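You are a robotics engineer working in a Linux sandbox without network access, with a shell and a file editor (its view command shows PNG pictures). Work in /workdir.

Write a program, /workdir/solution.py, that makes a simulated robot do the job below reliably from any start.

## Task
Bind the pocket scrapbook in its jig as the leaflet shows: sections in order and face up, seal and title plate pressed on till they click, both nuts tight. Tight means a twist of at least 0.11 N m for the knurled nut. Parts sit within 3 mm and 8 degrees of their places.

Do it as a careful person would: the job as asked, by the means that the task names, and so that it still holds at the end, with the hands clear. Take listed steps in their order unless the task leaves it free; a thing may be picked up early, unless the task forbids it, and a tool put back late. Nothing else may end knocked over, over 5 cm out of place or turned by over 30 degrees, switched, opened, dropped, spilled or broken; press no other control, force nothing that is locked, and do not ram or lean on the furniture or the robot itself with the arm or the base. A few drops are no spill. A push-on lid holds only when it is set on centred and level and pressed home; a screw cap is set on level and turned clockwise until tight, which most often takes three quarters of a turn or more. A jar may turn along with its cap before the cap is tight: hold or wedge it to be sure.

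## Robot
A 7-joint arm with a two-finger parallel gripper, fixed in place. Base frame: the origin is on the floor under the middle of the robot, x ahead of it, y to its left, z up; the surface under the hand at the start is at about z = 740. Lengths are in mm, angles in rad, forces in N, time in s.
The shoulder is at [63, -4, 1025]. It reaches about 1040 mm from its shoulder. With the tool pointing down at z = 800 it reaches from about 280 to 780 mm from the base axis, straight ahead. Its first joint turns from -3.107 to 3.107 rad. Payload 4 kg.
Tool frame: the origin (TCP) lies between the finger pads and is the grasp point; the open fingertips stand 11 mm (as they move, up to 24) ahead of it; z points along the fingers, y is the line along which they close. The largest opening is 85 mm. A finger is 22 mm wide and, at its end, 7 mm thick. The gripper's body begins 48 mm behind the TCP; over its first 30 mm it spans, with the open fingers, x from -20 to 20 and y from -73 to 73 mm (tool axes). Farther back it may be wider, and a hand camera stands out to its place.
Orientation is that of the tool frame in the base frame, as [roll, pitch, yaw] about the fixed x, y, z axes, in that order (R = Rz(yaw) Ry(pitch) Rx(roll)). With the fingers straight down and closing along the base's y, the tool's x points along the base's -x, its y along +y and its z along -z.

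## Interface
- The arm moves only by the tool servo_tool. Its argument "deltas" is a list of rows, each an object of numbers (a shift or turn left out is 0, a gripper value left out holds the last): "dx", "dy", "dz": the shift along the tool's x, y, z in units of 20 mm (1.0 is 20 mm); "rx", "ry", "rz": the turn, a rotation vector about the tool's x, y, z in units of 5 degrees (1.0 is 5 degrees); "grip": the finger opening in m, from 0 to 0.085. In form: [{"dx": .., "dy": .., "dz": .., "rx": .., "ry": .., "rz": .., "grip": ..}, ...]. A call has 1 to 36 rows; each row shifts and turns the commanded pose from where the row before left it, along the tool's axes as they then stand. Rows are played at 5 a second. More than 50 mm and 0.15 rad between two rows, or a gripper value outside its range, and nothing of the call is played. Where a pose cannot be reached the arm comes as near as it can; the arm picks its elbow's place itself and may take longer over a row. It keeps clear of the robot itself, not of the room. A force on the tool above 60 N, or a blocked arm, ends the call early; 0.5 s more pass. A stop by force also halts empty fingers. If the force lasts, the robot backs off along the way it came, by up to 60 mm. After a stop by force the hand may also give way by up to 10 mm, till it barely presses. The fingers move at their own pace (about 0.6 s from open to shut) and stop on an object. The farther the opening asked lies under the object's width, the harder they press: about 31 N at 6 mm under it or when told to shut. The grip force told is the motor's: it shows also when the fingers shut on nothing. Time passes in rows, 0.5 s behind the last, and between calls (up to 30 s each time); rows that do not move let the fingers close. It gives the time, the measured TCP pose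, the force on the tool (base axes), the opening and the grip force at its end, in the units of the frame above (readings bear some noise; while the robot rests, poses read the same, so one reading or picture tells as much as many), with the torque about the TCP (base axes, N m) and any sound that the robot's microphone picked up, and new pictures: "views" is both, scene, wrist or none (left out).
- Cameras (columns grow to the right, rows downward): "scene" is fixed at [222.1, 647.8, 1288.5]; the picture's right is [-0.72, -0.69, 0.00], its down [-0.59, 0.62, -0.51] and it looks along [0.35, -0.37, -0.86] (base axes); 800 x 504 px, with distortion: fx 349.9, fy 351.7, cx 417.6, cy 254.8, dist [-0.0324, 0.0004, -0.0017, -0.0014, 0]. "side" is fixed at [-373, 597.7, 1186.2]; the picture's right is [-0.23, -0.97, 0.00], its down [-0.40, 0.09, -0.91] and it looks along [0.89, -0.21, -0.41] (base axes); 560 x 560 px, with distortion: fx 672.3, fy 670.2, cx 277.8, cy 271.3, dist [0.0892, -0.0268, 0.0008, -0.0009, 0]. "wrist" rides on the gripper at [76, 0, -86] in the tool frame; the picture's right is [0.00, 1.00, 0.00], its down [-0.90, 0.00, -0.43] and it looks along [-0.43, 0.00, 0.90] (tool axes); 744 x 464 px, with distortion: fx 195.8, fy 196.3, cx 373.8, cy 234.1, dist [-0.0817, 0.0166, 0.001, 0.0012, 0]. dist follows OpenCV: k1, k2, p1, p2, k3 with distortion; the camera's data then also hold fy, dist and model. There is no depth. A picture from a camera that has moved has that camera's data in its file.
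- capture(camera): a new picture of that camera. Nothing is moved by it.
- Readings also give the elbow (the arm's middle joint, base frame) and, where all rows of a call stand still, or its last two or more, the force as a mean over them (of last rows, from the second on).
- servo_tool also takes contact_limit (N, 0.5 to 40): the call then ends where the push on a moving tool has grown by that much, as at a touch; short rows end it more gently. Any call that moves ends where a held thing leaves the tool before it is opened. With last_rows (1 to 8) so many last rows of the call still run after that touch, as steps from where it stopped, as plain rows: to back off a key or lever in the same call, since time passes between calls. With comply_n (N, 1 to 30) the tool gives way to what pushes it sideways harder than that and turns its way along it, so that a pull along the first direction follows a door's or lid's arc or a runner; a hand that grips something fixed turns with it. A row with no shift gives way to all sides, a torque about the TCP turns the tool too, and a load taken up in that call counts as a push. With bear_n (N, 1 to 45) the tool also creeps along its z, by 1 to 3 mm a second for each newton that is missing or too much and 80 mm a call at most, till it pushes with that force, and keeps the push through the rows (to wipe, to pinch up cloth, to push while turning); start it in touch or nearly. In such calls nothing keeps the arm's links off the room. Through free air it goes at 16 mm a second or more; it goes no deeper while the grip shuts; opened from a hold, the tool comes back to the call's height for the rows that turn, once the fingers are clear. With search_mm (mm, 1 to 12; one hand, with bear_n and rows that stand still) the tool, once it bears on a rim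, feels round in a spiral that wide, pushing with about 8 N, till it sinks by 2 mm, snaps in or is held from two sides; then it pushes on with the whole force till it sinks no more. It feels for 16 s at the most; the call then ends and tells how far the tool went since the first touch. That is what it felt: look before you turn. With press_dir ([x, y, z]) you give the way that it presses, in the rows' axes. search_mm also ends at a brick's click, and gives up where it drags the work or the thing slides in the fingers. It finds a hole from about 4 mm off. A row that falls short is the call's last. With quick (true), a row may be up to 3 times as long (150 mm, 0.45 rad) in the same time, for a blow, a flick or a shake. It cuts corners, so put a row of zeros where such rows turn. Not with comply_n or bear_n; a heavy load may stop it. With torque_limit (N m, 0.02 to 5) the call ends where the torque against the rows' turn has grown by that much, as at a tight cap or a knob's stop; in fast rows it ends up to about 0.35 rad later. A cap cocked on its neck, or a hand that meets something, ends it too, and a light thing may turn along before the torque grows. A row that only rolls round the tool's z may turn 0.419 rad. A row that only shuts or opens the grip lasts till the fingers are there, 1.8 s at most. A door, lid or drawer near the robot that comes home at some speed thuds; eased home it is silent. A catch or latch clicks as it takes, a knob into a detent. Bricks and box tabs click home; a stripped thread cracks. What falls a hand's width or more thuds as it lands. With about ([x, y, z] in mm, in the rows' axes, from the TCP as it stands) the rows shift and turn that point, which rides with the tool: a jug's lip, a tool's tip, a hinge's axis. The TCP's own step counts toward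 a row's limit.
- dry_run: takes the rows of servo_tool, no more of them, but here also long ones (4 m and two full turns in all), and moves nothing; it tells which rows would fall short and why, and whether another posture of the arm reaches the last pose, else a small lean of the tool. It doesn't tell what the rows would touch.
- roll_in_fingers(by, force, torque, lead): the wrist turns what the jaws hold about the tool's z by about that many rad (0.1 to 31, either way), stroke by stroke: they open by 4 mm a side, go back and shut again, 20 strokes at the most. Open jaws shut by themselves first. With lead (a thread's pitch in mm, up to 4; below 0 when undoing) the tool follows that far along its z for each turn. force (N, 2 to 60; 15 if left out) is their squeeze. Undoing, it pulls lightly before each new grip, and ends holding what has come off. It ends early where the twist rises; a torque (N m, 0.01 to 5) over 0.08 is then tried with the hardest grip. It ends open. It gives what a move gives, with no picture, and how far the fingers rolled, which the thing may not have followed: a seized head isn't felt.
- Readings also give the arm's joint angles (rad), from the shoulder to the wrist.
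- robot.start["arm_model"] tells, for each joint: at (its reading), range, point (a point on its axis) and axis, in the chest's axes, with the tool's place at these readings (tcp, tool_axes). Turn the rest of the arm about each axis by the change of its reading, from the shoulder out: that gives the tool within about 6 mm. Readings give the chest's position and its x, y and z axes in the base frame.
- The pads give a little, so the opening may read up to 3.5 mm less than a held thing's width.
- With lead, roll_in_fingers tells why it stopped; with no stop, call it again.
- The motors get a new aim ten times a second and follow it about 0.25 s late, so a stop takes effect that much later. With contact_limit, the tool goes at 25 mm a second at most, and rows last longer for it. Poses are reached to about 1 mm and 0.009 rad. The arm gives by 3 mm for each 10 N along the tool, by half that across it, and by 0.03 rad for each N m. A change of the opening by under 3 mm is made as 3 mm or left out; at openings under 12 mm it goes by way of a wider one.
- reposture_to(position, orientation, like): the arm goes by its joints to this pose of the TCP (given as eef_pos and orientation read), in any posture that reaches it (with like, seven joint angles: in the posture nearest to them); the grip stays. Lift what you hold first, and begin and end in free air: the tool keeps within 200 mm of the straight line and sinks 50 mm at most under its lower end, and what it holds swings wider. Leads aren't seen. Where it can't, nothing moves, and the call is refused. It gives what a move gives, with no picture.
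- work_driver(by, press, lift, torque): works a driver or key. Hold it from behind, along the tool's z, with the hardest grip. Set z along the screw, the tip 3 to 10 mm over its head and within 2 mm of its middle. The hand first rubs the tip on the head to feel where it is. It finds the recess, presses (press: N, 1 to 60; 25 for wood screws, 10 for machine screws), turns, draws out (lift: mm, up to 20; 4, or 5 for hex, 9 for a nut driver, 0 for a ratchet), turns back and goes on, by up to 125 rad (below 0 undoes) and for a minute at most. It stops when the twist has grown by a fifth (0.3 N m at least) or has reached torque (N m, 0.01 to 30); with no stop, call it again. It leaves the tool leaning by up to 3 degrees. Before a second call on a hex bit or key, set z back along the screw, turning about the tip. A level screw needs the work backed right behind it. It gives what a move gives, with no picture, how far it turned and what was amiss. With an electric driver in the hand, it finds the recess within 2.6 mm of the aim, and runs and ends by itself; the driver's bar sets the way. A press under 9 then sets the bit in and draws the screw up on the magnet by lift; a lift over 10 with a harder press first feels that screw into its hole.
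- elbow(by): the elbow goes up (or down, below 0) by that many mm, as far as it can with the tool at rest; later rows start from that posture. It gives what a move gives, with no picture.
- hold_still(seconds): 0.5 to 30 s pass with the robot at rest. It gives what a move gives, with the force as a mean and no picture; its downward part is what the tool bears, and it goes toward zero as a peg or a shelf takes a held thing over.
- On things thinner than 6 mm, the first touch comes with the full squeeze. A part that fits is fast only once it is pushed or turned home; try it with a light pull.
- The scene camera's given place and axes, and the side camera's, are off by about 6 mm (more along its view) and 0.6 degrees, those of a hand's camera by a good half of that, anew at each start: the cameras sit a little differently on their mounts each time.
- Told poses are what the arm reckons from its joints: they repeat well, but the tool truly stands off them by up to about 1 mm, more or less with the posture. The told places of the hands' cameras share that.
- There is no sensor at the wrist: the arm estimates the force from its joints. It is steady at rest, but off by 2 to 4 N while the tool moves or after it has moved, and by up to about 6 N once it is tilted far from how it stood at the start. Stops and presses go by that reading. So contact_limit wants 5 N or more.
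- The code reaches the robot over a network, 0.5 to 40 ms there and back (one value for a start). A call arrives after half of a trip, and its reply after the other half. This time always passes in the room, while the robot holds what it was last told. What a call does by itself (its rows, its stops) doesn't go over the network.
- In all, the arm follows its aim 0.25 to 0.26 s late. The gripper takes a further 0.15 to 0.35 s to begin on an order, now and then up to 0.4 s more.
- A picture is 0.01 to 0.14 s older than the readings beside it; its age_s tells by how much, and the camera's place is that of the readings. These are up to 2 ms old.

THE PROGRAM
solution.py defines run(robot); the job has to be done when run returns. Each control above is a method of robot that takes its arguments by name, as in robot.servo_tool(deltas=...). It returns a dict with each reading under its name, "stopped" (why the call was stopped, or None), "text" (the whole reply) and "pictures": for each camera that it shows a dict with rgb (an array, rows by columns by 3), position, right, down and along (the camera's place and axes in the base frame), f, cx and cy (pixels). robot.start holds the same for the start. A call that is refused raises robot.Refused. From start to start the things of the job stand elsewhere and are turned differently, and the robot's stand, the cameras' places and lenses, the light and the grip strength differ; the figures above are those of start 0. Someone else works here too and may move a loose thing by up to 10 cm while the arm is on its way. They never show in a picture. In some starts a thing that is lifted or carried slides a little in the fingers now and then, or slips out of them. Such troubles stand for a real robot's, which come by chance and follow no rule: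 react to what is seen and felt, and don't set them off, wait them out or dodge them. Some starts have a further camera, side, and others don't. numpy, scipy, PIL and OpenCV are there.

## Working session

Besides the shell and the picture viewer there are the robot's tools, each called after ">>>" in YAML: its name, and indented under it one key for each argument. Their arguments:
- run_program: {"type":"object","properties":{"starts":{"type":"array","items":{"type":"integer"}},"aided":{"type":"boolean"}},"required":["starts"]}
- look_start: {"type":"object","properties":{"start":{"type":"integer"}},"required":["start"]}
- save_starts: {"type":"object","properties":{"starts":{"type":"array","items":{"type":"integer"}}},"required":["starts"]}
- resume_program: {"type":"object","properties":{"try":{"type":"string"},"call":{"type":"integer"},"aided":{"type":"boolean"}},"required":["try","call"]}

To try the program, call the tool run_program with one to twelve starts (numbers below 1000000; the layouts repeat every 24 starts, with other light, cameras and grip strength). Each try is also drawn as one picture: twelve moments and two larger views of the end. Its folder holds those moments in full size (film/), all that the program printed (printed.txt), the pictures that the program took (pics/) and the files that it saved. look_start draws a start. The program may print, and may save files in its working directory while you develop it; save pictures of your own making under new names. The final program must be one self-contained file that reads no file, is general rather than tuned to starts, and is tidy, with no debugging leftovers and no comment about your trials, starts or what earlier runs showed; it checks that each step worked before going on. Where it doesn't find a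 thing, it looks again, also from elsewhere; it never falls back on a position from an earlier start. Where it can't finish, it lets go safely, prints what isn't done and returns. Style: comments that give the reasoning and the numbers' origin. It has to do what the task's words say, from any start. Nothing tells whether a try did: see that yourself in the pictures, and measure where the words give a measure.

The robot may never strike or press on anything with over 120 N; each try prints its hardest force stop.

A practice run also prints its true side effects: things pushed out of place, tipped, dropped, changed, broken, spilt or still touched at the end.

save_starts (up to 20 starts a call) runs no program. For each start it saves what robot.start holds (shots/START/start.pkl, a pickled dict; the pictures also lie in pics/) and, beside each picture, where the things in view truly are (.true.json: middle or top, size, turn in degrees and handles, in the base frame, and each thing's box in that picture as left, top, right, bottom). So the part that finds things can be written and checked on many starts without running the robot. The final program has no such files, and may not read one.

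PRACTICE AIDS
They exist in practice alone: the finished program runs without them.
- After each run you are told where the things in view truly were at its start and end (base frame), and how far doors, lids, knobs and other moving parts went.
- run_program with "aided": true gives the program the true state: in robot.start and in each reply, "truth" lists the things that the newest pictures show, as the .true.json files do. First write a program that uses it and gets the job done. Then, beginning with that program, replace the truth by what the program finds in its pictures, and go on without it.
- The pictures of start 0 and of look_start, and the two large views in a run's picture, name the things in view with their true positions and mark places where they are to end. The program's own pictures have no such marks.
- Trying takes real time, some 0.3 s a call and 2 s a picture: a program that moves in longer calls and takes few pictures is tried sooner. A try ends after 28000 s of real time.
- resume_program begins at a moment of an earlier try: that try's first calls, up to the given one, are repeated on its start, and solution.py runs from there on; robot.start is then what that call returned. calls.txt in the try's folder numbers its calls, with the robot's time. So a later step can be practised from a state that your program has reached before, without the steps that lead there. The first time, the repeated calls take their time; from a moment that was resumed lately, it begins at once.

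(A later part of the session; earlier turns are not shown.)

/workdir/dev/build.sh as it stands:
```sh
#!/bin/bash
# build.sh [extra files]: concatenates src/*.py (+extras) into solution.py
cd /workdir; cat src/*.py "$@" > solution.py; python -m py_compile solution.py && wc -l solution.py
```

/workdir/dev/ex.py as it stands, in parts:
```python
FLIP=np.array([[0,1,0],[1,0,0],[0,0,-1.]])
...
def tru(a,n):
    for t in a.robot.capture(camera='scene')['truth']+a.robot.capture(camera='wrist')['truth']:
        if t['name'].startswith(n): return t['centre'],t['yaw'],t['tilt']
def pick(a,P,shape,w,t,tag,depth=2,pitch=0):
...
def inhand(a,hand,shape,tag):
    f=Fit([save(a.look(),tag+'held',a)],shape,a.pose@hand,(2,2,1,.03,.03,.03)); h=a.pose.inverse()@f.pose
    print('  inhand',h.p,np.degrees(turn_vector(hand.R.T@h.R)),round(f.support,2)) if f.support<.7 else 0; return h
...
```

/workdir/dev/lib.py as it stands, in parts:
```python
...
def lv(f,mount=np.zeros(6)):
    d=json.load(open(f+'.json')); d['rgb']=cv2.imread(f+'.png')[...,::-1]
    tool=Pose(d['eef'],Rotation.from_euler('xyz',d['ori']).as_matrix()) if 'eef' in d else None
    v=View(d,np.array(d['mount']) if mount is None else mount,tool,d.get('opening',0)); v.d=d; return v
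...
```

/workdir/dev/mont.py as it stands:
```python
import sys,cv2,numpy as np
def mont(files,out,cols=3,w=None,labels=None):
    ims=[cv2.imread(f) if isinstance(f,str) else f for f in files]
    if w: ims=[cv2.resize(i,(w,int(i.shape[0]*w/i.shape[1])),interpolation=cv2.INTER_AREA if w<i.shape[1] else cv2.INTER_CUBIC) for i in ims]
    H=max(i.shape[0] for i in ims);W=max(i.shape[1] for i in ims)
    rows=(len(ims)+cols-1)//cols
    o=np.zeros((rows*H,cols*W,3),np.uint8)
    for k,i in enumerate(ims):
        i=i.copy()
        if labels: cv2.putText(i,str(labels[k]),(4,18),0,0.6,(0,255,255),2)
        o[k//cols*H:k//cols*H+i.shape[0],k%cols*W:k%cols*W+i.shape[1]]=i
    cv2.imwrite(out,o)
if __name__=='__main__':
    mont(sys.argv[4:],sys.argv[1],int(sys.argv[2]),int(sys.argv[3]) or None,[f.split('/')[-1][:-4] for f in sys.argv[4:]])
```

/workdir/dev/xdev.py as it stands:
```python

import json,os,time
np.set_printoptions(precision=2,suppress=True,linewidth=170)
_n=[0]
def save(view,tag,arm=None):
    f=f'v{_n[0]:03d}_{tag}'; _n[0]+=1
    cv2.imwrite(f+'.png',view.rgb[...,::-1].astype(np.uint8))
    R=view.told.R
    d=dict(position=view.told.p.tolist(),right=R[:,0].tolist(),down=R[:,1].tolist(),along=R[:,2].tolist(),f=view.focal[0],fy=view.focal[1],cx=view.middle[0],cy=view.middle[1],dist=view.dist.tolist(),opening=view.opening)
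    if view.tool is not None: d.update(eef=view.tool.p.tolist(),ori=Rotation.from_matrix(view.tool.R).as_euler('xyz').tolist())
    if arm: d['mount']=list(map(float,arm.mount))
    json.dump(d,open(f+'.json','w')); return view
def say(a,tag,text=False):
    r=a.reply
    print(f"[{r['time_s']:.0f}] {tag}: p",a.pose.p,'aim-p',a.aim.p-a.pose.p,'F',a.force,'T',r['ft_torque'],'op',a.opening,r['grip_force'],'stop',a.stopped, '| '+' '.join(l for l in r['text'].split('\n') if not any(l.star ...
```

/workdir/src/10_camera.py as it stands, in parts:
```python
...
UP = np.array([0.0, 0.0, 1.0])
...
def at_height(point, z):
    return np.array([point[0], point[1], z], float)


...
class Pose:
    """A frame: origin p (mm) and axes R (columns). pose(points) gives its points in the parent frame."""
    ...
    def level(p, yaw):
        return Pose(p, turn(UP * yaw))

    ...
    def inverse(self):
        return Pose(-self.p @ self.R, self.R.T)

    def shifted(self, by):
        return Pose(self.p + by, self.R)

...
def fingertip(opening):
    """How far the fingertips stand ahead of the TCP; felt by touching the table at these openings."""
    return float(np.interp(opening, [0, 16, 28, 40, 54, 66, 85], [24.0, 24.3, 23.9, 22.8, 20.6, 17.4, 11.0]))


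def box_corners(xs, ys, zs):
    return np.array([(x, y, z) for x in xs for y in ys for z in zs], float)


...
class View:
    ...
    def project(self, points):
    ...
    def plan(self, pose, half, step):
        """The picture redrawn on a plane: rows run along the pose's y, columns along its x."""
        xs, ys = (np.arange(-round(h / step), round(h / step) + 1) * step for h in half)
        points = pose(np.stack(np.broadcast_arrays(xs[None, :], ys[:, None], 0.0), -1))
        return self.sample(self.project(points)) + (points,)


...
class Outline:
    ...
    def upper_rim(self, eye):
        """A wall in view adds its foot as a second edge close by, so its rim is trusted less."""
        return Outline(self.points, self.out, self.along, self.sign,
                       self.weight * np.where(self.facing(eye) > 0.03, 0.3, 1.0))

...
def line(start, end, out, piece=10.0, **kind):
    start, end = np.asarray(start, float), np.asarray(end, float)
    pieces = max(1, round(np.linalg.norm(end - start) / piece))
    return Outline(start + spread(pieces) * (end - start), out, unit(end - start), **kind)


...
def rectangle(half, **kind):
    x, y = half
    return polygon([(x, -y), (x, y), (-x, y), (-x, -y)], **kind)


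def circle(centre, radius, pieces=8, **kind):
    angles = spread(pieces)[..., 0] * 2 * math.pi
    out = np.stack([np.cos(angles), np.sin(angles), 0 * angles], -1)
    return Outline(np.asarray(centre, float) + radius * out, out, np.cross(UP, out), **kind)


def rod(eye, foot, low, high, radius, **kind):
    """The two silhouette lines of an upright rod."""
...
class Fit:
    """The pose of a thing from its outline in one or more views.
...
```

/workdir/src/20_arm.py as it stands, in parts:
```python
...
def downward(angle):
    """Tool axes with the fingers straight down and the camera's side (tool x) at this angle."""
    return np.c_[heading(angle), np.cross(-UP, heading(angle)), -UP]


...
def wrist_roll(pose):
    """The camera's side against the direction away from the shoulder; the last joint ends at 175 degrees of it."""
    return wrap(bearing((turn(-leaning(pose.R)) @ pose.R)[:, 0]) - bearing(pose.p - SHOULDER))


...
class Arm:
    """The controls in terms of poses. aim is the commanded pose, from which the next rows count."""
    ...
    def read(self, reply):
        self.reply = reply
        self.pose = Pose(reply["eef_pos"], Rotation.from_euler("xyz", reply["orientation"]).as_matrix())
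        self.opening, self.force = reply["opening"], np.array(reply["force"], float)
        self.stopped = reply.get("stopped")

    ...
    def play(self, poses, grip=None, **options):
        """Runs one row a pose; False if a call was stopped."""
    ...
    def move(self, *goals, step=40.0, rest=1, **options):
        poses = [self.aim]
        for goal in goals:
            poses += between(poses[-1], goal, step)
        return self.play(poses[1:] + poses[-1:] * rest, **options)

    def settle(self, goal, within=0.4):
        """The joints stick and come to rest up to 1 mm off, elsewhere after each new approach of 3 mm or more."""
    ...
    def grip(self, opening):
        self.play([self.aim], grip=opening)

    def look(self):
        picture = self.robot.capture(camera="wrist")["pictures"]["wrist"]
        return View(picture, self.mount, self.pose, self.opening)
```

>>> run_program:
  starts: [0]
  aided: true

```text
start 0: the program ran to its end; ended at 310 s after 314 calls; force stops 0; side effects: none; picture: runs/015_start0/film.png
truly, at the start (base frame, mm): binding jig middle [425.0, 470.0, 751.0], turned 0.0 degrees; back cover middle [269.0, 339.0, 783.0], turned -3.0 degrees; road map section middle [617.0, 479.0, 753.0], turned 1.0 degrees; marbled section middle [93.0, 348.0, 753.0], turned -2.0 degrees; ledger section middle [625.0, 340.0, 753.0], turned 5.0 degrees; bus ticket section middle [276.0, 479.0, 753.0], turned -4.0 degrees; postage section middle [705.0, 484.0, 753.0], turned 1.0 degrees; music section middle [181.0, 344.0, 753.0], turned -2.0 degrees; blue patterned section middle [529.0, 474.0, 753.0], turned 5.0 degrees; moth section middle [100.0, 488.0, 753.0], turned -4.0 degrees; dictionary section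 middle [713.0, 345.0, 753.0], turned 1.0 degrees; shell section middle [188.0, 484.0, 753.0], turned -2.0 degrees; front cover middle [537.0, 335.0, 753.0], turned 3.0 degrees; brass spine strip middle [409.0, 598.0, 752.0], turned 82.0 degrees; bee seal medallion middle [380.0, 349.0, 754.0], turned 5.0 degrees; title plate middle [443.0, 355.0, 753.0], turned 5.0 degrees
truly, at the end (base frame, mm): binding jig middle [425.0, 470.0, 751.0], turned 0.0 degrees; back cover middle [425.0, 470.0, 789.0], turned 0.0 degrees; road map section middle [425.0, 469.0, 763.0], turned 0.0 degrees; marbled section middle [425.0, 470.0, 767.0], turned 0.0 degrees; ledger section middle [425.0, 470.0, 772.0], turned 0.0 degrees; bus ticket section middle [424.0, 470.0, 776.0], turned 0.0 degrees; postage section middle [425.0, 470.0, 781.0], turned 0.0 degrees; music section middle [425.0, 470.0, 785.0], turned 0.0 degrees; blue patterned section middle [425.0, 470.0, 789.0], turned 0.0 degrees; moth section middle [425.0, 470.0, 794.0], turned 0.0 degrees; dictionary section middle [425.0, 470.0, 798.0], turned 0.0 degrees; shell section middle [425.0, 470.0, 803.0], turned 0.0 degrees; front cover middle [425.0, 470.0, 807.0], turned 0.0 degrees; brass spine strip middle [409.0, 598.0, 752.0], turned 82.0 degrees; bee seal medallion middle [380.0, 349.0, 754.0], turned 5.0 degrees; title plate middle [443.0, 355.0, 753.0], turned 5.0 degrees
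jig [425.41 470.9  758.  ] -0.12875620373341892 [np.float64(-0.09742614746875063), np.float64(1.5773451002590297), np.float64(-10.91918803940559), np.float64(-0.0010983210709156236), np.float64(0.006935896276211374), np.float64(-0.0021883347751826157)]
bottom 759.5957572179004
road pitched [ 1.84  0.51 14.52] [ 9.27 -0.51  0.  ]
([269.0, 339.0, 753.0], -3.0, 0)
road [ 0.23 -0.23  6.79] True bottom 763.7 tips 760.7 stack 762.5
    ([425.0, 469.0, 763.0], 0.0, 0)
marbled [-0.12  0.4   7.06] True bottom 767.4 tips 764.4 stack 766.5
    ([425.0, 469.0, 768.0], 0.0, 0)
ledger [ 0.04 -0.1   7.  ] True bottom 774.2 tips 769.9 stack 770.5
    ([426.0, 470.0, 772.0], 0.0, 0)
bus [0.23 0.   7.59] True bottom 777.0 tips 774.2 stack 774.5
    ([424.0, 469.0, 777.0], 0.0, 0)
postage pitched [ 3.25  0.68 14.28] [30.24 -2.2   0.  ]
([268.0, 339.0, 753.0], -3.0, 0)
postage [-0.23  0.15  6.86] True bottom 781.6 tips 778.8 stack 778.5
    ([425.0, 469.0, 781.0], 0.0, 0)
music [-0.15  0.3   7.17] True bottom 786.0 tips 783.0 stack 782.5
    ([424.0, 470.0, 785.0], 0.0, 0)
blue [-0.28 -0.08  6.84] True bottom 788.7 tips 786.1 stack 786.5
    ([425.0, 470.0, 790.0], 0.0, 0)
moth [-0.14  0.2   7.23] True bottom 794.5 tips 790.9 stack 790.5
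    ([425.0, 470.0, 794.0], 0.0, 0)
dictionary pitched [ 1.34  0.35 13.59] [ 9.65 -0.87  0.  ]
([268.0, 339.0, 753.0], -3.0, 0)
dictionary [-0.15 -0.13  7.  ] True bottom 799.0 tips 795.9 stack 794.5
    ([425.0, 469.0, 799.0], 0.0, 0)
shell [-0.13  0.22  7.19] True bottom 802.7 tips 800.1 stack 798.5
    ([425.0, 470.0, 803.0], 0.0, 0)
front [ 0.31 -0.21  7.72] True bottom 804.7 tips 801.6 stack 802.5
    ([425.0, 470.0, 807.0], 0.0, 0)
J [425.41 470.9  758.  ] -0.0022472196875167757 [np.float64(-0.09742614746875063), np.float64(1.5773451002590297), np.float64(-10.91918803940559), np.float64(-0.0010983210709156236), np.float64(0.006935896276211374), np.float64(-0.0021883347751826157)]
```

```bash
cd /workdir; cat > dev/e5.py <<'EOF'
def run(robot):
    a=Arm(robot); a.mount=np.array([-0.097,1.577,-10.92,-0.0011,0.00694,-0.00219]); J=Pose.level([425.41,470.9,758],-.002)
    D=downward(J.yaw+math.pi/2); V=[]
    for d in ((0,0,95),(0,-60,95),(40,-60,95),(-30,-100,75)):
        a.move(Pose(J(d),D),rest=2); V.append(save(a.look(),'front',a))
    f=Fit(V,front_shape,J.shifted(UP*51),(2,2,2,.01,.01,.05)); C=f.pose; print('front',C.p,C.yaw,f.support)
    for n,xy,yaw,w,top,dest in (('title',(443.4,356),5,30,756,(9.5,24)),('bee',(380.4,350),5,28,758,(9.5,-24))):
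        G=downward(math.radians(yaw+90)); z=752+fingertip(w)
        a.move(Pose(at_height(a.aim.p,880),a.aim.R),Pose([*xy,880],G),grip=w+14)
        for d in ((0,-60,60),(0,0,30)):
            a.move(Pose(np.r_[xy,z]+d,G)); save(a.look(),n,a)
        for k in range(3):
            a.move(Pose([*xy,z],G),step=15); a.grip(w-10); say(a,'grip'); save(a.look(),n+'held',a)
            if a.move(Pose([*xy,860],G),step=20): break
            a.grip(w+14)
        save(a.look(),n+'held',a)
        P=Pose(C([*dest,0]),D); a.move(P.shifted(UP*50)); a.settle(P.shifted(UP*30)); say(a,'over'); save(a.look(),n+'over',a)
        a.move(P.shifted(UP*18),step=2,contact_limit=5); say(a,'touch',True); print(tru(a,n))
        for N in (8,14,20,28):
            a.play([a.aim]*5,bear_n=N); say(a,f'bear {N}',True); print(tru(a,n))
        a.move(a.aim.shifted(UP*6),step=2,contact_limit=5); say(a,'pull',True)
        a.grip(w+7); a.move(a.aim.shifted(UP*40)); save(a.look(),n+'done',a); print(tru(a,n))
EOF
dev/build.sh dev/xdev.py dev/ex.py dev/e5.py; tail -3 runs/015_start0/calls.txt
```

```text
550 solution.py
312 309.9 s capture
313 309.9 s capture
314 310.0 s capture
```

>>> resume_program:
  try: "015_start0"
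  call: 314
  aided: true

```text
start 0: the program ran to its end; ended at 370 s after 83 calls; force stops 0; side effects: none; picture: runs/016_start0/film.png
truly, at the start (base frame, mm): binding jig middle [425.0, 470.0, 751.0], turned 0.0 degrees; back cover middle [269.0, 339.0, 783.0], turned -3.0 degrees; road map section middle [617.0, 479.0, 753.0], turned 1.0 degrees; marbled section middle [93.0, 348.0, 753.0], turned -2.0 degrees; ledger section middle [625.0, 340.0, 753.0], turned 5.0 degrees; bus ticket section middle [276.0, 479.0, 753.0], turned -4.0 degrees; postage section middle [705.0, 484.0, 753.0], turned 1.0 degrees; music section middle [181.0, 344.0, 753.0], turned -2.0 degrees; blue patterned section middle [529.0, 474.0, 753.0], turned 5.0 degrees; moth section middle [100.0, 488.0, 753.0], turned -4.0 degrees; dictionary section middle [713.0, 345.0, 753.0], turned 1.0 degrees; shell section middle [188.0, 484.0, 753.0], turned -2.0 degrees; front cover middle [537.0, 335.0, 753.0], turned 3.0 degrees; brass spine strip middle [409.0, 598.0, 752.0], turned 82.0 degrees; bee seal medallion middle [380.0, 349.0, 754.0], turned 5.0 degrees; title plate middle [443.0, 355.0, 753.0], turned 5.0 degrees
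truly, at the end (base frame, mm): binding jig middle [425.0, 470.0, 751.0], turned 0.0 degrees; back cover middle [426.0, 471.0, 789.0], turned 0.0 degrees; road map section middle [426.0, 470.0, 763.0], turned 0.0 degrees; marbled section middle [426.0, 470.0, 767.0], turned 0.0 degrees; ledger section middle [426.0, 471.0, 772.0], turned 0.0 degrees; bus ticket section middle [425.0, 470.0, 776.0], turned 0.0 degrees; postage section middle [426.0, 471.0, 781.0], turned 0.0 degrees; music section middle [425.0, 471.0, 785.0], turned 0.0 degrees; blue patterned section middle [425.0, 471.0, 789.0], turned 0.0 degrees; moth section middle [425.0, 471.0, 794.0], turned 0.0 degrees; dictionary section middle [425.0, 470.0, 798.0], turned 0.0 degrees; shell section middle [426.0, 471.0, 803.0], turned 1.0 degrees; front cover middle [426.0, 471.0, 807.0], turned 0.0 degrees; brass spine strip middle [409.0, 598.0, 752.0], turned 82.0 degrees; bee seal medallion middle [435.0, 447.0, 811.0], turned 1.0 degrees; title plate middle [435.0, 495.0, 812.0], turned 1.0 degrees

([436.0, 496.0, 809.0], 0.0, 1)
[337] pull: p [435.4 496.4 833.3] aim-p [0.2 0.4 0. ] F [ 0.8 -2.   4.6] T [0.07, 0.23, -0.15] op 30.0 28.3 stop stopped in row 2: the force on the tool changed by as much as was asked; the commanded pose now lies on the row's line, as far along as the tool got | stopped in row 2: the force on the tool changed by as much as was asked; the commanded pose now lies on the row's line, as far along as the tool got
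([435.0, 495.0, 812.0], 0.0, 0)
[346] grip: p [380.4 349.7 775.9] aim-p [-0.1   0.18 -0.02] F [ 0.1 -2.3  0.3] T [0.25, 0.08, 0.08] op 28.0 26.7 stop None 
[352] grip: p [380.5 349.8 776.2] aim-p [-0.04  0.07 -0.13] F [-0.1 -2.3  0.1] T [0.26, 0.0, 0.04] op 27.7 25.9 stop None 
[357] over: p [434.4 447.1 839.5] aim-p [ 0.01  0.11 -0.13] F [ 0.3 -2.3 -0.5] T [0.26, 0.07, -0.01] op 27.7 25.8 stop None 
[359] touch: p [435.4 447.6 834.2] aim-p [-0.99 -0.36 -0.01] F [ 0.6 -2.2  1.8] T [0.18, 0.16, -0.04] op 27.7 26.1 stop stopped in row 7: the force on the tool changed by as much as was asked; the commanded pose now lies on the row's line, as far along as the tool got | stopped in row 7: the force on the tool changed by as much as was asked; the commanded pose now lies on the row's line, as far along as the tool got
([435.0, 447.0, 813.0], 1.0, 3)
[361] bear 8: p [435.3 447.5 833.1] aim-p [0. 0. 0.] F [ 0.5 -2.8  7.8] T [0.14, 0.28, 0.04] op 27.7 25.7 stop None | mean force: [0.45, -2.78, 6.14]
([435.0, 447.0, 812.0], 1.0, 3)
[362] bear 14: p [435.2 447.5 831.8] aim-p [0. 0. 0.] F [-0.7 -4.8 13. ] T [0.17, 0.43, -0.08] op 27.7 25.9 stop None | mean force: [-0.49, -4.37, 11.88] heard: snap
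([435.0, 447.0, 810.0], 1.0, 2)
[364] bear 20: p [435.3 447.6 831.4] aim-p [0. 0. 0.] F [-1.8 -6.6 19.8] T [0.14, 0.59, -0.06] op 27.7 25.7 stop None | mean force: [-1.56, -6.3, 18.44]
([435.0, 447.0, 810.0], 1.0, 2)
[366] bear 28: p [435.5 447.9 830.9] aim-p [0. 0. 0.] F [-3.7 -9.3 28.8] T [0.07, 0.74, -0.02] op 27.7 25.0 stop None | mean force: [-3.22, -8.74, 26.61]
([435.0, 448.0, 809.0], 1.0, 2)
[367] pull: p [435.4 447.2 833. ] aim-p [ 0.1  0.7 -0.1] F [ 0.4 -3.5  4.3] T [0.15, 0.3, -0.05] op 27.7 25.8 stop stopped in row 2: the force on the tool changed by as much as was asked; the commanded pose now lies on the row's line, as far along as the tool got | stopped in row 2: the force on the tool changed by as much as was asked; the commanded pose now lies on the row's line, as far along as the tool got
([435.0, 447.0, 811.0], 1.0, 0)
```

```bash
cd /workdir; head -16 runs/016_start0/printed.txt | sed 's/the force on the tool changed.*got//' | cut -c1-220; cd dev; cat > t7.py <<'EOF'
from lib import *
F=sorted(glob.glob('/workdir/runs/016_start0/v*.png'));print([f.split('/')[-1] for f in F])
def crop(f,c,half,size=(500,420)):
    v=lv(f[:-4],None); P=Pose(c if c is not None else v.tool([0,0,20]))(box_corners((-half[0],half[0]),(-half[1],half[1]),(-half[2],half[2]))); uv=v.project(P); lo=uv.min(0).clip(0).astype(int); hi=uv.max(0).astype(int)
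    c=v.rgb[lo[1]:hi[1],lo[0]:hi[0],::-1].astype(np.uint8); S=min(size[0]/c.shape[1],size[1]/c.shape[0]); return cv2.resize(c,None,fx=S,fy=S,interpolation=cv2.INTER_CUBIC)
g=lambda t:[f for f in F if t in f]
ims=[crop(F[3],[425,470,809],(35,58,3)),crop(F[4],[412,352,754],(55,25,5)),crop(g('titleheld')[-1],None,(30,30,8)),crop(g('titleover')[0],None,(30,30,8)),crop(g('beeheld')[-1],None,(30,30,8)),crop(g('beedone')[0],[425,470,809],(35,58,3))]
mont(ims,'/workdir/view/a.png',3)
EOF
python t7.py
```

```text
front [425.06 471.33 808.93] -0.0062095647690339215 0.7918472415395138
[322] grip: p [443.  356.1 775.5] aim-p [ 0.14 -0.04  0.05] F [ 0.7 -1.6  0.4] T [0.03, 0.12, -0.02] op 30.0 28.1 stop None 
[328] over: p [434.5 495.2 839.2] aim-p [ 0.13  0.04 -0.35] F [ 1.3 -0.9  1.4] T [0.05, 0.21, 0.0] op 30.0 28.7 stop None 
[329] touch: p [435.  495.5 833.5] aim-p [-0.33 -0.25 -0.09] F [ 1.2 -1.   3. ] T [-0.03, 0.28, -0.08] op 30.0 28.1 stop stopped in row 7: 
([435.0, 495.0, 812.0], 0.0, 0)
[331] bear 8: p [435.2 495.8 833. ] aim-p [0. 0. 0.] F [ 0.5 -2.   7.6] T [-0.05, 0.32, -0.08] op 30.0 28.1 stop None | mean force: [0.67, -1.82, 6.49]
([435.0, 495.0, 811.0], 0.0, 0)
[333] bear 14: p [435.5 496.2 832.2] aim-p [0. 0. 0.] F [-0.7 -4.1 14. ] T [-0.12, 0.36, -0.04] op 30.0 28.3 stop None | mean force: [-0.38, -3.43, 12.24]
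([435.0, 495.0, 810.0], 0.0, 0)
[334] bear 20: p [435.3 496.5 831.6] aim-p [0. 0. 0.] F [-1.2 -5.  20. ] T [-0.16, 0.43, -0.04] op 30.0 28.2 stop None | mean force: [-0.95, -4.65, 18.45]
([435.0, 495.0, 809.0], 0.0, 0)
[336] bear 28: p [435.6 496.8 831.1] aim-p [0. 0. 0.] F [-3.1 -7.9 28.6] T [-0.25, 0.56, 0.0] op 30.0 28.5 stop None | mean force: [-2.61, -7.15, 26.21]
([436.0, 496.0, 809.0], 0.0, 1)
[337] pull: p [435.4 496.4 833.3] aim-p [0.2 0.4 0. ] F [ 0.8 -2.   4.6] T [0.07, 0.23, -0.15] op 30.0 28.3 stop stopped in row 2: 
([435.0, 495.0, 812.0], 0.0, 0)
[346] grip: p [380.4 349.7 775.9] aim-p [-0.1   0.18 -0.02] F [ 0.1 -2.3  0.3] T [0.25, 0.08, 0.08] op 28.0 26.7 stop None 
['v000_front.png', 'v001_front.png', 'v002_front.png', 'v003_front.png', 'v004_title.png', 'v005_title.png', 'v006_titleheld.png', 'v007_titleheld.png', 'v008_titleover.png', 'v009_titledone.png', 'v010_bee.png', 'v011_bee.png', 'v012_beeheld.png', 'v013_beeheld.png', 'v014_beeheld.png', 'v015_beeover.png', 'v016_beedone.png']
```

View /workdir/view/a.png

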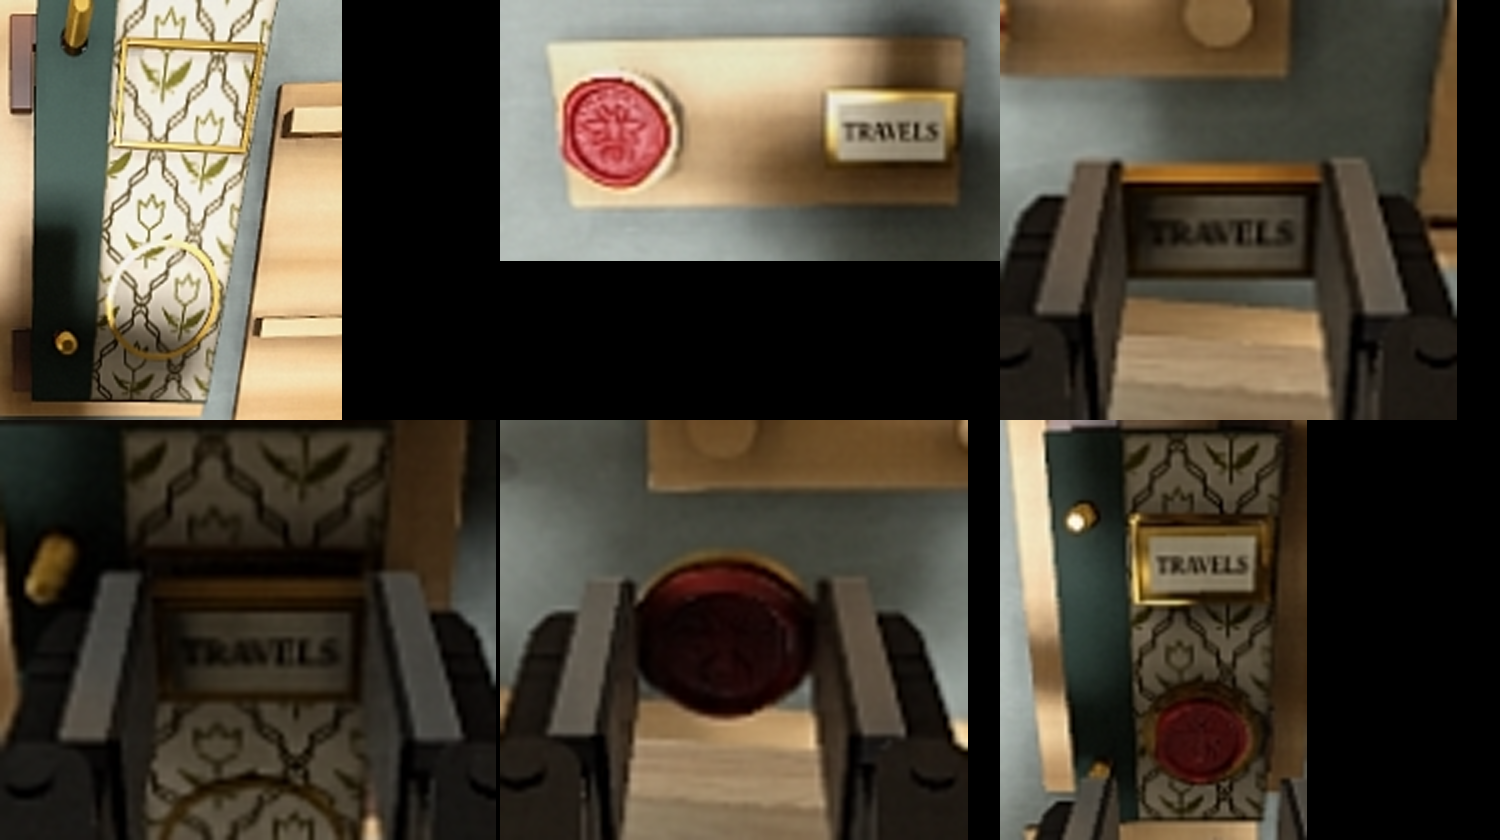

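```bash
cd /workdir/dev; cat > t8.py <<'EOF'
from lib import *
F=sorted(glob.glob('/workdir/runs/016_start0/v*.png'))
V=[lv(f[:-4],None) for f in F]
C=Fit(V[:4],front_shape,Pose([425.06,471.33,809]),(2,2,2,.01,.01,.05)).pose;print(C.p,C.yaw)
def ov(v,pose,half,step,gain=1):
    im=(v.plan(pose,half,step)[0][::-1,:,::-1]*gain).clip(0,255).astype(np.uint8).copy();H,W=im.shape[:2]
    for x in range(-100,101,5):
        cv2.line(im,(int(W/2+x/step),0),(int(W/2+x/step),8 if x else 30),(255,255,0),1);cv2.line(im,(0,int(H/2+x/step)),(8 if x else 30,int(H/2+x/step)),(255,255,0),1)
        cv2.line(im,(int(W/2+x/step),H),(int(W/2+x/step),H-(8 if x else 30)),(255,255,0),1);cv2.line(im,(W,int(H/2+x/step)),(W-(8 if x else 30),int(H/2+x/step)),(255,255,0),1)
    return im
ims=[ov(V[k],C.shifted(C.R@[9.5,y,z]),(22,20),.09,g) for k,y,z,g in((3,24,.5,1),(1,24,.5,1),(16,24,5,1.5),(3,-24,.5,1),(1,-24,.5,1),(16,-24,5,2))]
mont(ims,'/workdir/view/a.png',3)
EOF
python t8.py
```

```text
[425.06 471.33 808.93] -0.0062435739238016884
```

View /workdir/view/a.png

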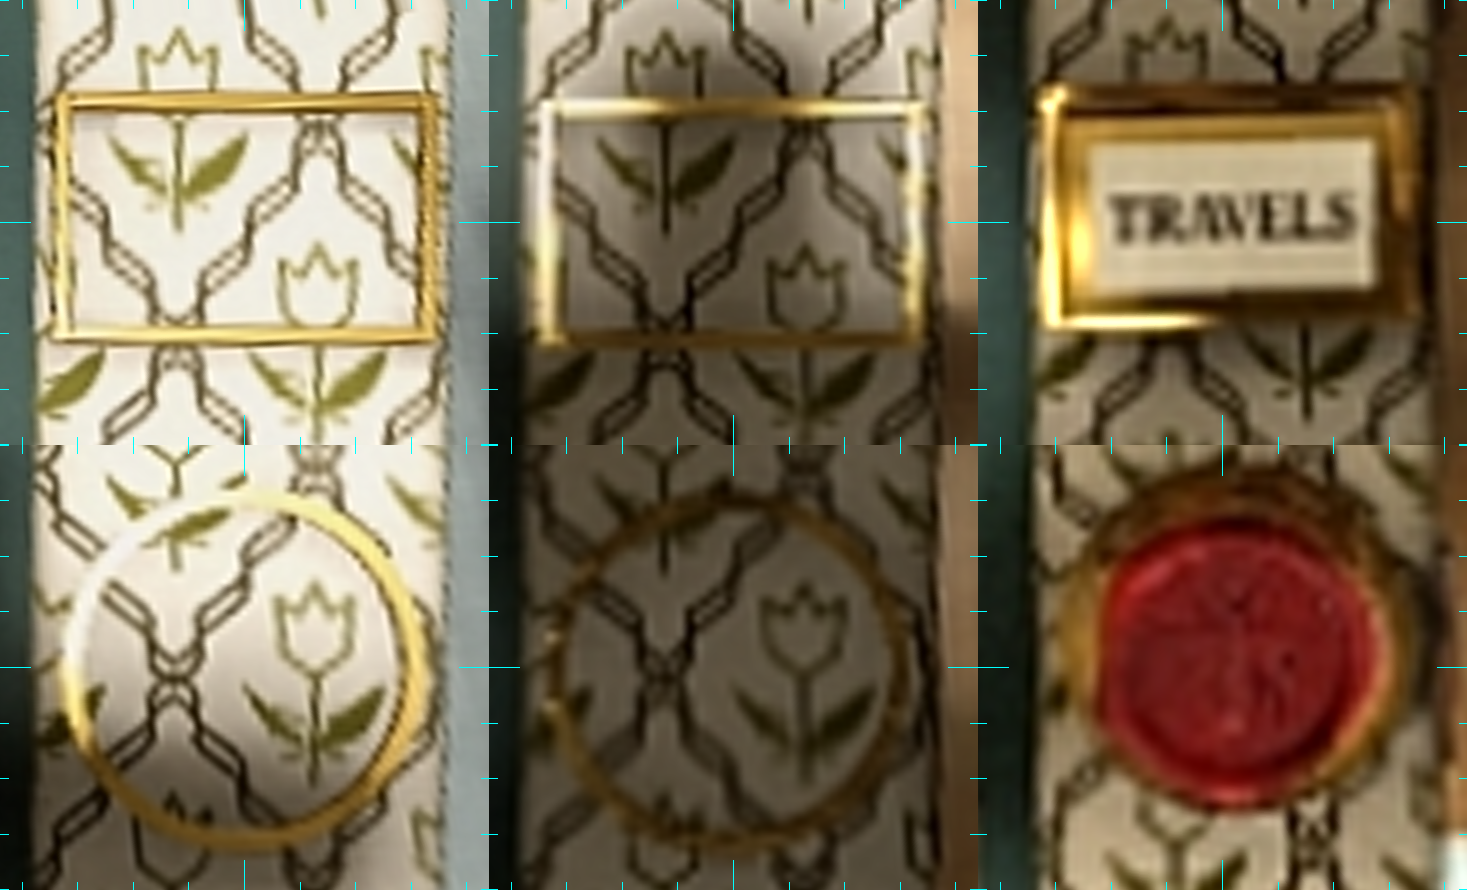

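```bash
cd /workdir; cat > dev/e6.py <<'EOF'
def run(robot):
    a=Arm(robot); a.mount=np.array([-0.097,1.577,-10.92,-0.0011,0.00694,-0.00219]); J=Pose.level([425.41,470.9,758],-.002)
    D=downward(J.yaw+math.pi/2); C=Pose.level([425.6,471.5,809],0)
    a.grip(0); P=Pose(C([9.5,24,29]),D); a.move(P.shifted(UP*12),P.shifted(UP*4)); a.move(P.shifted(-UP*4),step=2,contact_limit=5); say(a,'touch')
    for N in (10,16,22,30):
        a.play([a.aim]*4,bear_n=N); say(a,f'bear {N}',True); print(tru(a,'title'))
    a.move(a.aim.shifted(UP*70)); print(tru(a,'title'))
    S=Pose.level([409,599,754],math.radians(82-180))
    for k in range(3):
        h=pick(a,S,strip_shape,16,3,'strip',1.0); print(h.p)
        if a.move(C.shifted([-19,0,35])@h.inverse()): break
    h=inhand(a,h,strip_shape,'strip'); print(h.p); goal=lambda zz:Pose(at_height(C([-19,0,0]),zz+3),C.R)@h.inverse()
    a.settle(goal(824)); a.move(goal(805),step=2,contact_limit=5); say(a,'strip down'); print((a.pose@h).p)
    a.grip(24); a.move(a.aim.shifted(UP*40)); print(tru(a,'brass')); save(a.look(),'stripdone',a)
    N=np.array([501,592,740.]); G=downward(math.radians(45))
    for d,y in (((-50,-50,90),45),((0,0,70),45),((0,0,70),135),((0,0,45),0)):
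        a.move(Pose(N+d,downward(math.radians(y))),grip=32,rest=2); save(a.look(),'nut',a)
    a.move(Pose(N+[0,0,45],G),grip=0); a.move(Pose(N+[0,0,25],G),step=2,contact_limit=5); say(a,'nut top'); print('nut top',a.pose.p[2]-24)
    a.move(Pose(N+[0,0,60],G))
EOF
dev/build.sh dev/xdev.py dev/ex.py dev/e6.py; tail -1 runs/016_start0/calls.txt
```

```text
547 solution.py
397 369.8 s capture
```

>>> resume_program:
  try: "016_start0"
  call: 397
  aided: true

```text
start 0: the program ran to its end; ended at 417 s after 45 calls; force stops 0; side effects: none; picture: runs/017_start0/film.png
truly, at the start (base frame, mm): binding jig middle [425.0, 470.0, 751.0], turned 0.0 degrees; back cover middle [269.0, 339.0, 783.0], turned -3.0 degrees; road map section middle [617.0, 479.0, 753.0], turned 1.0 degrees; marbled section middle [93.0, 348.0, 753.0], turned -2.0 degrees; ledger section middle [625.0, 340.0, 753.0], turned 5.0 degrees; bus ticket section middle [276.0, 479.0, 753.0], turned -4.0 degrees; postage section middle [705.0, 484.0, 753.0], turned 1.0 degrees; music section middle [181.0, 344.0, 753.0], turned -2.0 degrees; blue patterned section middle [529.0, 474.0, 753.0], turned 5.0 degrees; moth section middle [100.0, 488.0, 753.0], turned -4.0 degrees; dictionary section middle [713.0, 345.0, 753.0], turned 1.0 degrees; shell section middle [188.0, 484.0, 753.0], turned -2.0 degrees; front cover middle [537.0, 335.0, 753.0], turned 3.0 degrees; brass spine strip middle [409.0, 598.0, 752.0], turned 82.0 degrees; bee seal medallion middle [380.0, 349.0, 754.0], turned 5.0 degrees; title plate middle [443.0, 355.0, 753.0], turned 5.0 degrees
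truly, at the end (base frame, mm): binding jig middle [425.0, 470.0, 751.0], turned 0.0 degrees; back cover middle [426.0, 471.0, 789.0], turned 0.0 degrees; road map section middle [426.0, 470.0, 763.0], turned 0.0 degrees; marbled section middle [426.0, 470.0, 767.0], turned 0.0 degrees; ledger section middle [426.0, 471.0, 772.0], turned 0.0 degrees; bus ticket section middle [425.0, 470.0, 776.0], turned 0.0 degrees; postage section middle [426.0, 471.0, 781.0], turned 0.0 degrees; music section middle [425.0, 471.0, 785.0], turned 0.0 degrees; blue patterned section middle [426.0, 471.0, 789.0], turned 0.0 degrees; moth section middle [426.0, 471.0, 794.0], turned 0.0 degrees; dictionary section middle [425.0, 470.0, 798.0], turned 0.0 degrees; shell section middle [425.0, 471.0, 803.0], turned 0.0 degrees; front cover middle [426.0, 471.0, 807.0], turned 0.0 degrees; brass spine strip middle [406.0, 470.0, 809.0], turned -180.0 degrees; bee seal medallion middle [381.0, 349.0, 754.0], turned 6.0 degrees; title plate middle [435.0, 495.0, 810.0], turned 1.0 degrees
[374] touch: p [435.4 495.9 838.1] aim-p [-0.34 -0.44  0.04] F [-0.1 -1.6  2.1] T [0.14, -0.01, 0.0] op 0.0 24.8 stop stopped in row 5: the force on the tool changed by as much as was asked; the commanded pose now lies on the row's line, as far along as the tool got 
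[375] bear 10: p [436.3 496.1 837.1] aim-p [0. 0. 0.] F [-1.  -3.3  9.1] T [0.09, 0.11, 0.04] op 0.0 25.0 stop None | mean force: [-0.87, -2.97, 7.28]
([435.0, 496.0, 811.0], 0.0, 1)
[376] bear 16: p [436.8 496.4 836.3] aim-p [0. 0. 0.] F [-1.8 -4.8 15.8] T [0.04, 0.15, 0.05] op 0.0 20.6 stop None | mean force: [-1.53, -4.19, 13.87]
([435.0, 496.0, 810.0], 0.0, 1)
[378] bear 22: p [436.2 496.1 836.5] aim-p [0. 0. 0.] F [-3.6 -8.1 22. ] T [-0.16, 0.1, -0.01] op 0.0 21.2 stop None | mean force: [-3.39, -7.74, 20.82] heard: snap
([435.0, 496.0, 810.0], 0.0, 0)
[379] bear 30: p [436.2 496.1 836.4] aim-p [0. 0. 0.] F [ -5.  -10.5  30.4] T [-0.24, 0.13, -0.01] op 0.0 21.2 stop None | mean force: [-4.58, -9.9, 28.35]
([435.0, 496.0, 810.0], 1.0, 0)
([435.0, 495.0, 811.0], 1.0, 0)
[ 1.26 -0.74 20.36]
[ 0.89  0.71 20.32]
[398] strip down: p [405.9 470.7 832.5] aim-p [-0.13 -0.37  0.09] F [ 1.5 -2.1  1.5] T [0.21, 0.2, 0.03] op 16.0 27.7 stop stopped in row 11: the force on the tool changed by as much as was asked; the commanded pose now lies on the row's line, as far along as the tool got 
[406.64 471.88 812.19]
([406.0, 470.0, 809.0], -180.0, 0)
[416] nut top: p [499.6 589.2 774.9] aim-p [0.96 2.28 0.1 ] F [ 0.5 -1.9  1.2] T [0.1, 0.05, 0.02] op 0.0 24.3 stop stopped in row 10: the force on the tool changed by as much as was asked; the commanded pose now lies on the row's line, as far along as the tool got 
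nut top 750.9
```

```bash
cd /workdir/dev
cat > t9.py <<'EOF'
from lib import *
F=sorted(glob.glob('/workdir/runs/017_start0/v*.png'));print([f.split('/')[-1] for f in F])
def crop(f,c,half,size=(500,420)):
    v=lv(f[:-4],None); P=Pose(c if c is not None else v.tool([0,0,20]))(box_corners((-half[0],half[0]),(-half[1],half[1]),(-half[2],half[2]))); uv=v.project(P); lo=uv.min(0).clip(0).astype(int); hi=uv.max(0).astype(int)
    c=v.rgb[lo[1]:hi[1],lo[0]:hi[0],::-1].astype(np.uint8); S=min(size[0]/c.shape[1],size[1]/c.shape[0]); return cv2.resize(c,None,fx=S,fy=S,interpolation=cv2.INTER_CUBIC)
g=lambda t:[f for f in F if t in f]
ims=[crop(f,[501,592,745],(14,14,6)) for f in g('nut')]+[crop(g('stripheld')[0],None,(60,30,8)),crop(g('stripdone')[0],[425,470,809],(35,58,3))]
mont(ims,'/workdir/view/a.png',3)
EOF
python t9.py
```

```text
['v000_strip.png', 'v001_stripheld.png', 'v002_stripheld.png', 'v003_stripdone.png', 'v004_nut.png', 'v005_nut.png', 'v006_nut.png', 'v007_nut.png']
```

View /workdir/view/a.png

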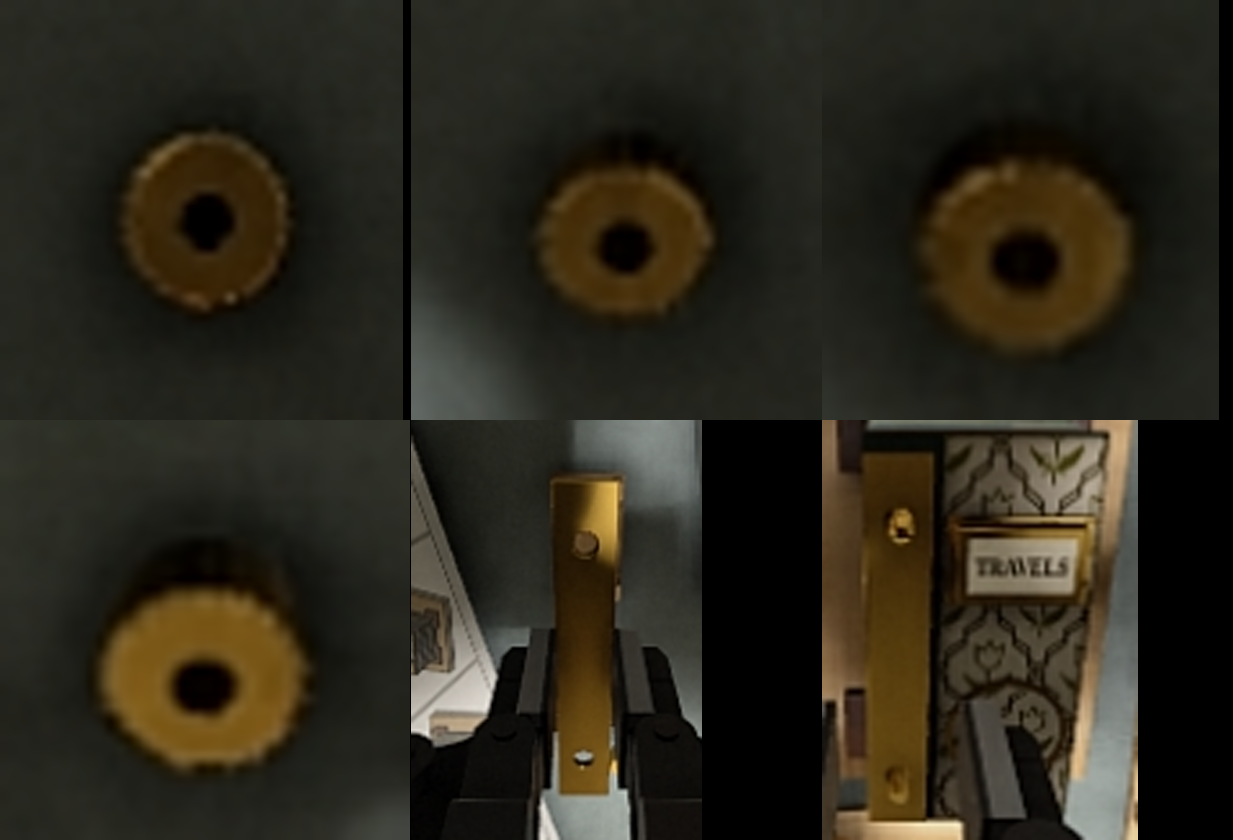

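```bash
cd /workdir; cat > dev/e7.py <<'EOF'
nut_shape=lambda eye: circle((0,0,0),8,10).upper_rim(eye)+circle((0,0,0),2.6,6,sign=1)
def run(robot):
    a=Arm(robot); a.mount=np.array([-0.097,1.577,-10.92,-0.0011,0.00694,-0.00219]); J=Pose.level([425.41,470.9,758],-.002)
    D=downward(J.yaw+math.pi/2); V=[]
    a.move(Pose([500,590,880],D),grip=40)
    for d in ((-19,0,105),(-19,-60,105),(20,-60,95),(-50,-90,85)):
        a.move(Pose(J(d),D),rest=2); V.append(save(a.look(),'strip',a))
    f=Fit(V,lambda e:rectangle((8,51)).upper_rim(e)+rod(e,(0,35,0),1,8,2.4,piece=4)+rod(e,(0,-35,0),1,8,2.4,piece=4),J.shifted([-19,0,54]),(2,2,2,.005,.005,.05)); S=f.pose; print('strip',S.p,S.yaw,f.support)
    N=Pose([501,592,751]); V=[]
    for k in range(3):
        for d in ((-50,-50,90),(0,0,45)):
            a.move(Pose(N.p+d,D),grip=32,rest=2); V.append(a.look())
        f=Fit(V[-2:],nut_shape,N,(4,4,2,.001,.001,.001),(8,5,3,2,1.5)); N=f.pose; print('nut',N.p,f.support)
        a.settle(Pose(at_height(N.p,745+24.3),D)); a.grip(5); say(a,'grip')
        post=S([0,35,0])
        if a.move(a.aim.shifted(UP*90),Pose(at_height(post,865),D),step=20): break
        say(a,'lost'); a.grip(32)
    h=Pose([0,0,18.3],FLIP); f=Fit([save(a.look(),'nutheld',a)],nut_shape,a.pose@h,(2,2,.5,.001,.001,.001)); h=a.pose.inverse()@f.pose; print(h.p,f.support)
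    G=Pose(at_height(post,821+10.5),np.eye(3)); G=Pose(G.p-D@h.p,D)
    a.settle(G.shifted(UP*3)); say(a,'over'); a.move(G.shifted(-UP*9),step=2,contact_limit=5); say(a,'touch'); print('nut bottom',(a.pose@h).p[2]-10.5); save(a.look(),'nuton',a)
    a.play([a.aim]*3,bear_n=5); say(a,'bear',True)
    for k in range(7):
        a.read(robot.roll_in_fingers(by=12.5,lead=.8,torque=.15)); a.aim=a.pose; say(a,'roll',True); print(round(math.degrees(wrist_roll(a.pose)))); save(a.look(),'rolled',a)
        if a.stopped: break
EOF
dev/build.sh dev/xdev.py dev/ex.py dev/e7.py; tail -1 runs/017_start0/calls.txt
```

```text
552 solution.py
442 417.3 s servo_tool
```

>>> resume_program:
  try: "017_start0"
  call: 442
  aided: true

```text
start 0: the program ran to its end; ended at 470 s after 30 calls; force stops 0; side effects: tj back is still touched; tj nut0 is still touched; picture: runs/018_start0/film.png
truly, at the start (base frame, mm): binding jig middle [425.0, 470.0, 751.0], turned 0.0 degrees; back cover middle [269.0, 339.0, 783.0], turned -3.0 degrees; road map section middle [617.0, 479.0, 753.0], turned 1.0 degrees; marbled section middle [93.0, 348.0, 753.0], turned -2.0 degrees; ledger section middle [625.0, 340.0, 753.0], turned 5.0 degrees; bus ticket section middle [276.0, 479.0, 753.0], turned -4.0 degrees; postage section middle [705.0, 484.0, 753.0], turned 1.0 degrees; music section middle [181.0, 344.0, 753.0], turned -2.0 degrees; blue patterned section middle [529.0, 474.0, 753.0], turned 5.0 degrees; moth section middle [100.0, 488.0, 753.0], turned -4.0 degrees; dictionary section middle [713.0, 345.0, 753.0], turned 1.0 degrees; shell section middle [188.0, 484.0, 753.0], turned -2.0 degrees; front cover middle [537.0, 335.0, 753.0], turned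 3.0 degrees; brass spine strip middle [409.0, 598.0, 752.0], turned 82.0 degrees; bee seal medallion middle [380.0, 349.0, 754.0], turned 5.0 degrees; title plate middle [443.0, 355.0, 753.0], turned 5.0 degrees
truly, at the end (base frame, mm): binding jig middle [425.0, 470.0, 751.0], turned 0.0 degrees; back cover middle [422.0, 479.0, 794.0], turned 13.0 degrees; road map section middle [423.0, 481.0, 767.0], turned 13.0 degrees; marbled section middle [422.0, 480.0, 772.0], turned 12.0 degrees; ledger section middle [422.0, 481.0, 776.0], turned 13.0 degrees; bus ticket section middle [422.0, 480.0, 781.0], turned 13.0 degrees; postage section middle [422.0, 480.0, 785.0], turned 12.0 degrees; music section middle [422.0, 480.0, 789.0], turned 12.0 degrees; blue patterned section middle [422.0, 479.0, 794.0], turned 13.0 degrees; moth section middle [422.0, 478.0, 798.0], turned 13.0 degrees; dictionary section middle [422.0, 478.0, 803.0], turned 12.0 degrees; shell section middle [423.0, 478.0, 807.0], turned 13.0 degrees; front cover middle [423.0, 477.0, 811.0], turned 13.0 degrees; brass spine strip middle [404.0, 473.0, 813.0], turned -167.0 degrees; bee seal medallion middle [381.0, 349.0, 754.0], turned 6.0 degrees; title plate middle [426.0, 502.0, 817.0], turned 13.0 degrees
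strip [406.73 471.08 811.8 ] 0.001086055903358677 0.7476112380481568
nut [501.14 592.74 750.75] 0.9028046771823913
[437] grip: p [498.5 590.8 771.5] aim-p [ 0.95  0.7  -0.84] F [ 0.9 -2.1 -0.5] T [0.25, 0.24, 0.08] op 14.8 24.8 stop None 
[ 2.46  0.37 18.43] 0.9439242001758511
[443] over: p [406.5 503.4 853.9] aim-p [-0.11  0.13 -0.58] F [ 2.5 -1.9  0.6] T [0.2, 0.12, -0.07] op 14.8 24.9 stop None 
[445] touch: p [406.7 503.  850.6] aim-p [-0.33  0.55 -0.03] F [ 1.5 -2.   1.5] T [0.11, 0.1, -0.03] op 14.8 24.5 stop stopped in row 4: the force on the tool changed by as much as was asked; the commanded pose now lies on the row's line, as far along as the tool got 
nut bottom 821.6623698065732
[446] bear: p [406.8 503.5 850.6] aim-p [0. 0. 0.] F [ 1.7 -3.9  5.7] T [0.04, 0.14, 0.02] op 14.8 25.3 stop None | mean force: [1.72, -3.5, 4.06]
[470] roll: p [404.4 504.5 845.4] aim-p [0. 0. 0.] F [ 0.2 -0.2 -1.9] T [0.21, 0.15, 0.06] op 18.8 30.3 stop the grip shut on nothing | mean force: [0.22, -0.43, -2.14] fingers rolled: 3.84 strokes: 2 stopped: the grip shut on nothing
-6
```

```bash
cd /workdir; ls runs/018_start0 runs/018_start0/film; cat runs/018_start0/calls.txt | tail -8
```

```text
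runs/018_start0:
calls.txt
film
film.png
pics
printed.txt
solution.py
v000_strip.json
v000_strip.png
v001_strip.json
v001_strip.png
v002_strip.json
v002_strip.png
v003_strip.json
v003_strip.png
v004_nutheld.json
v004_nutheld.png
v005_nuton.json
v005_nuton.png
v006_rolled.json
v006_rolled.png

runs/018_start0/film:
00_369s.png
01_369s.png
02_390s.png
03_390s.png
04_411s.png
05_411s.png
06_433s.png
07_433s.png
08_470s.png
09_470s.png
10_470s.png
11_470s.png
465 441.0 s servo_tool
466 442.2 s servo_tool
467 443.3 s servo_tool
468 444.7 s servo_tool
469 444.8 s capture
470 445.9 s servo_tool
471 469.8 s roll_in_fingers
472 469.9 s capture
```

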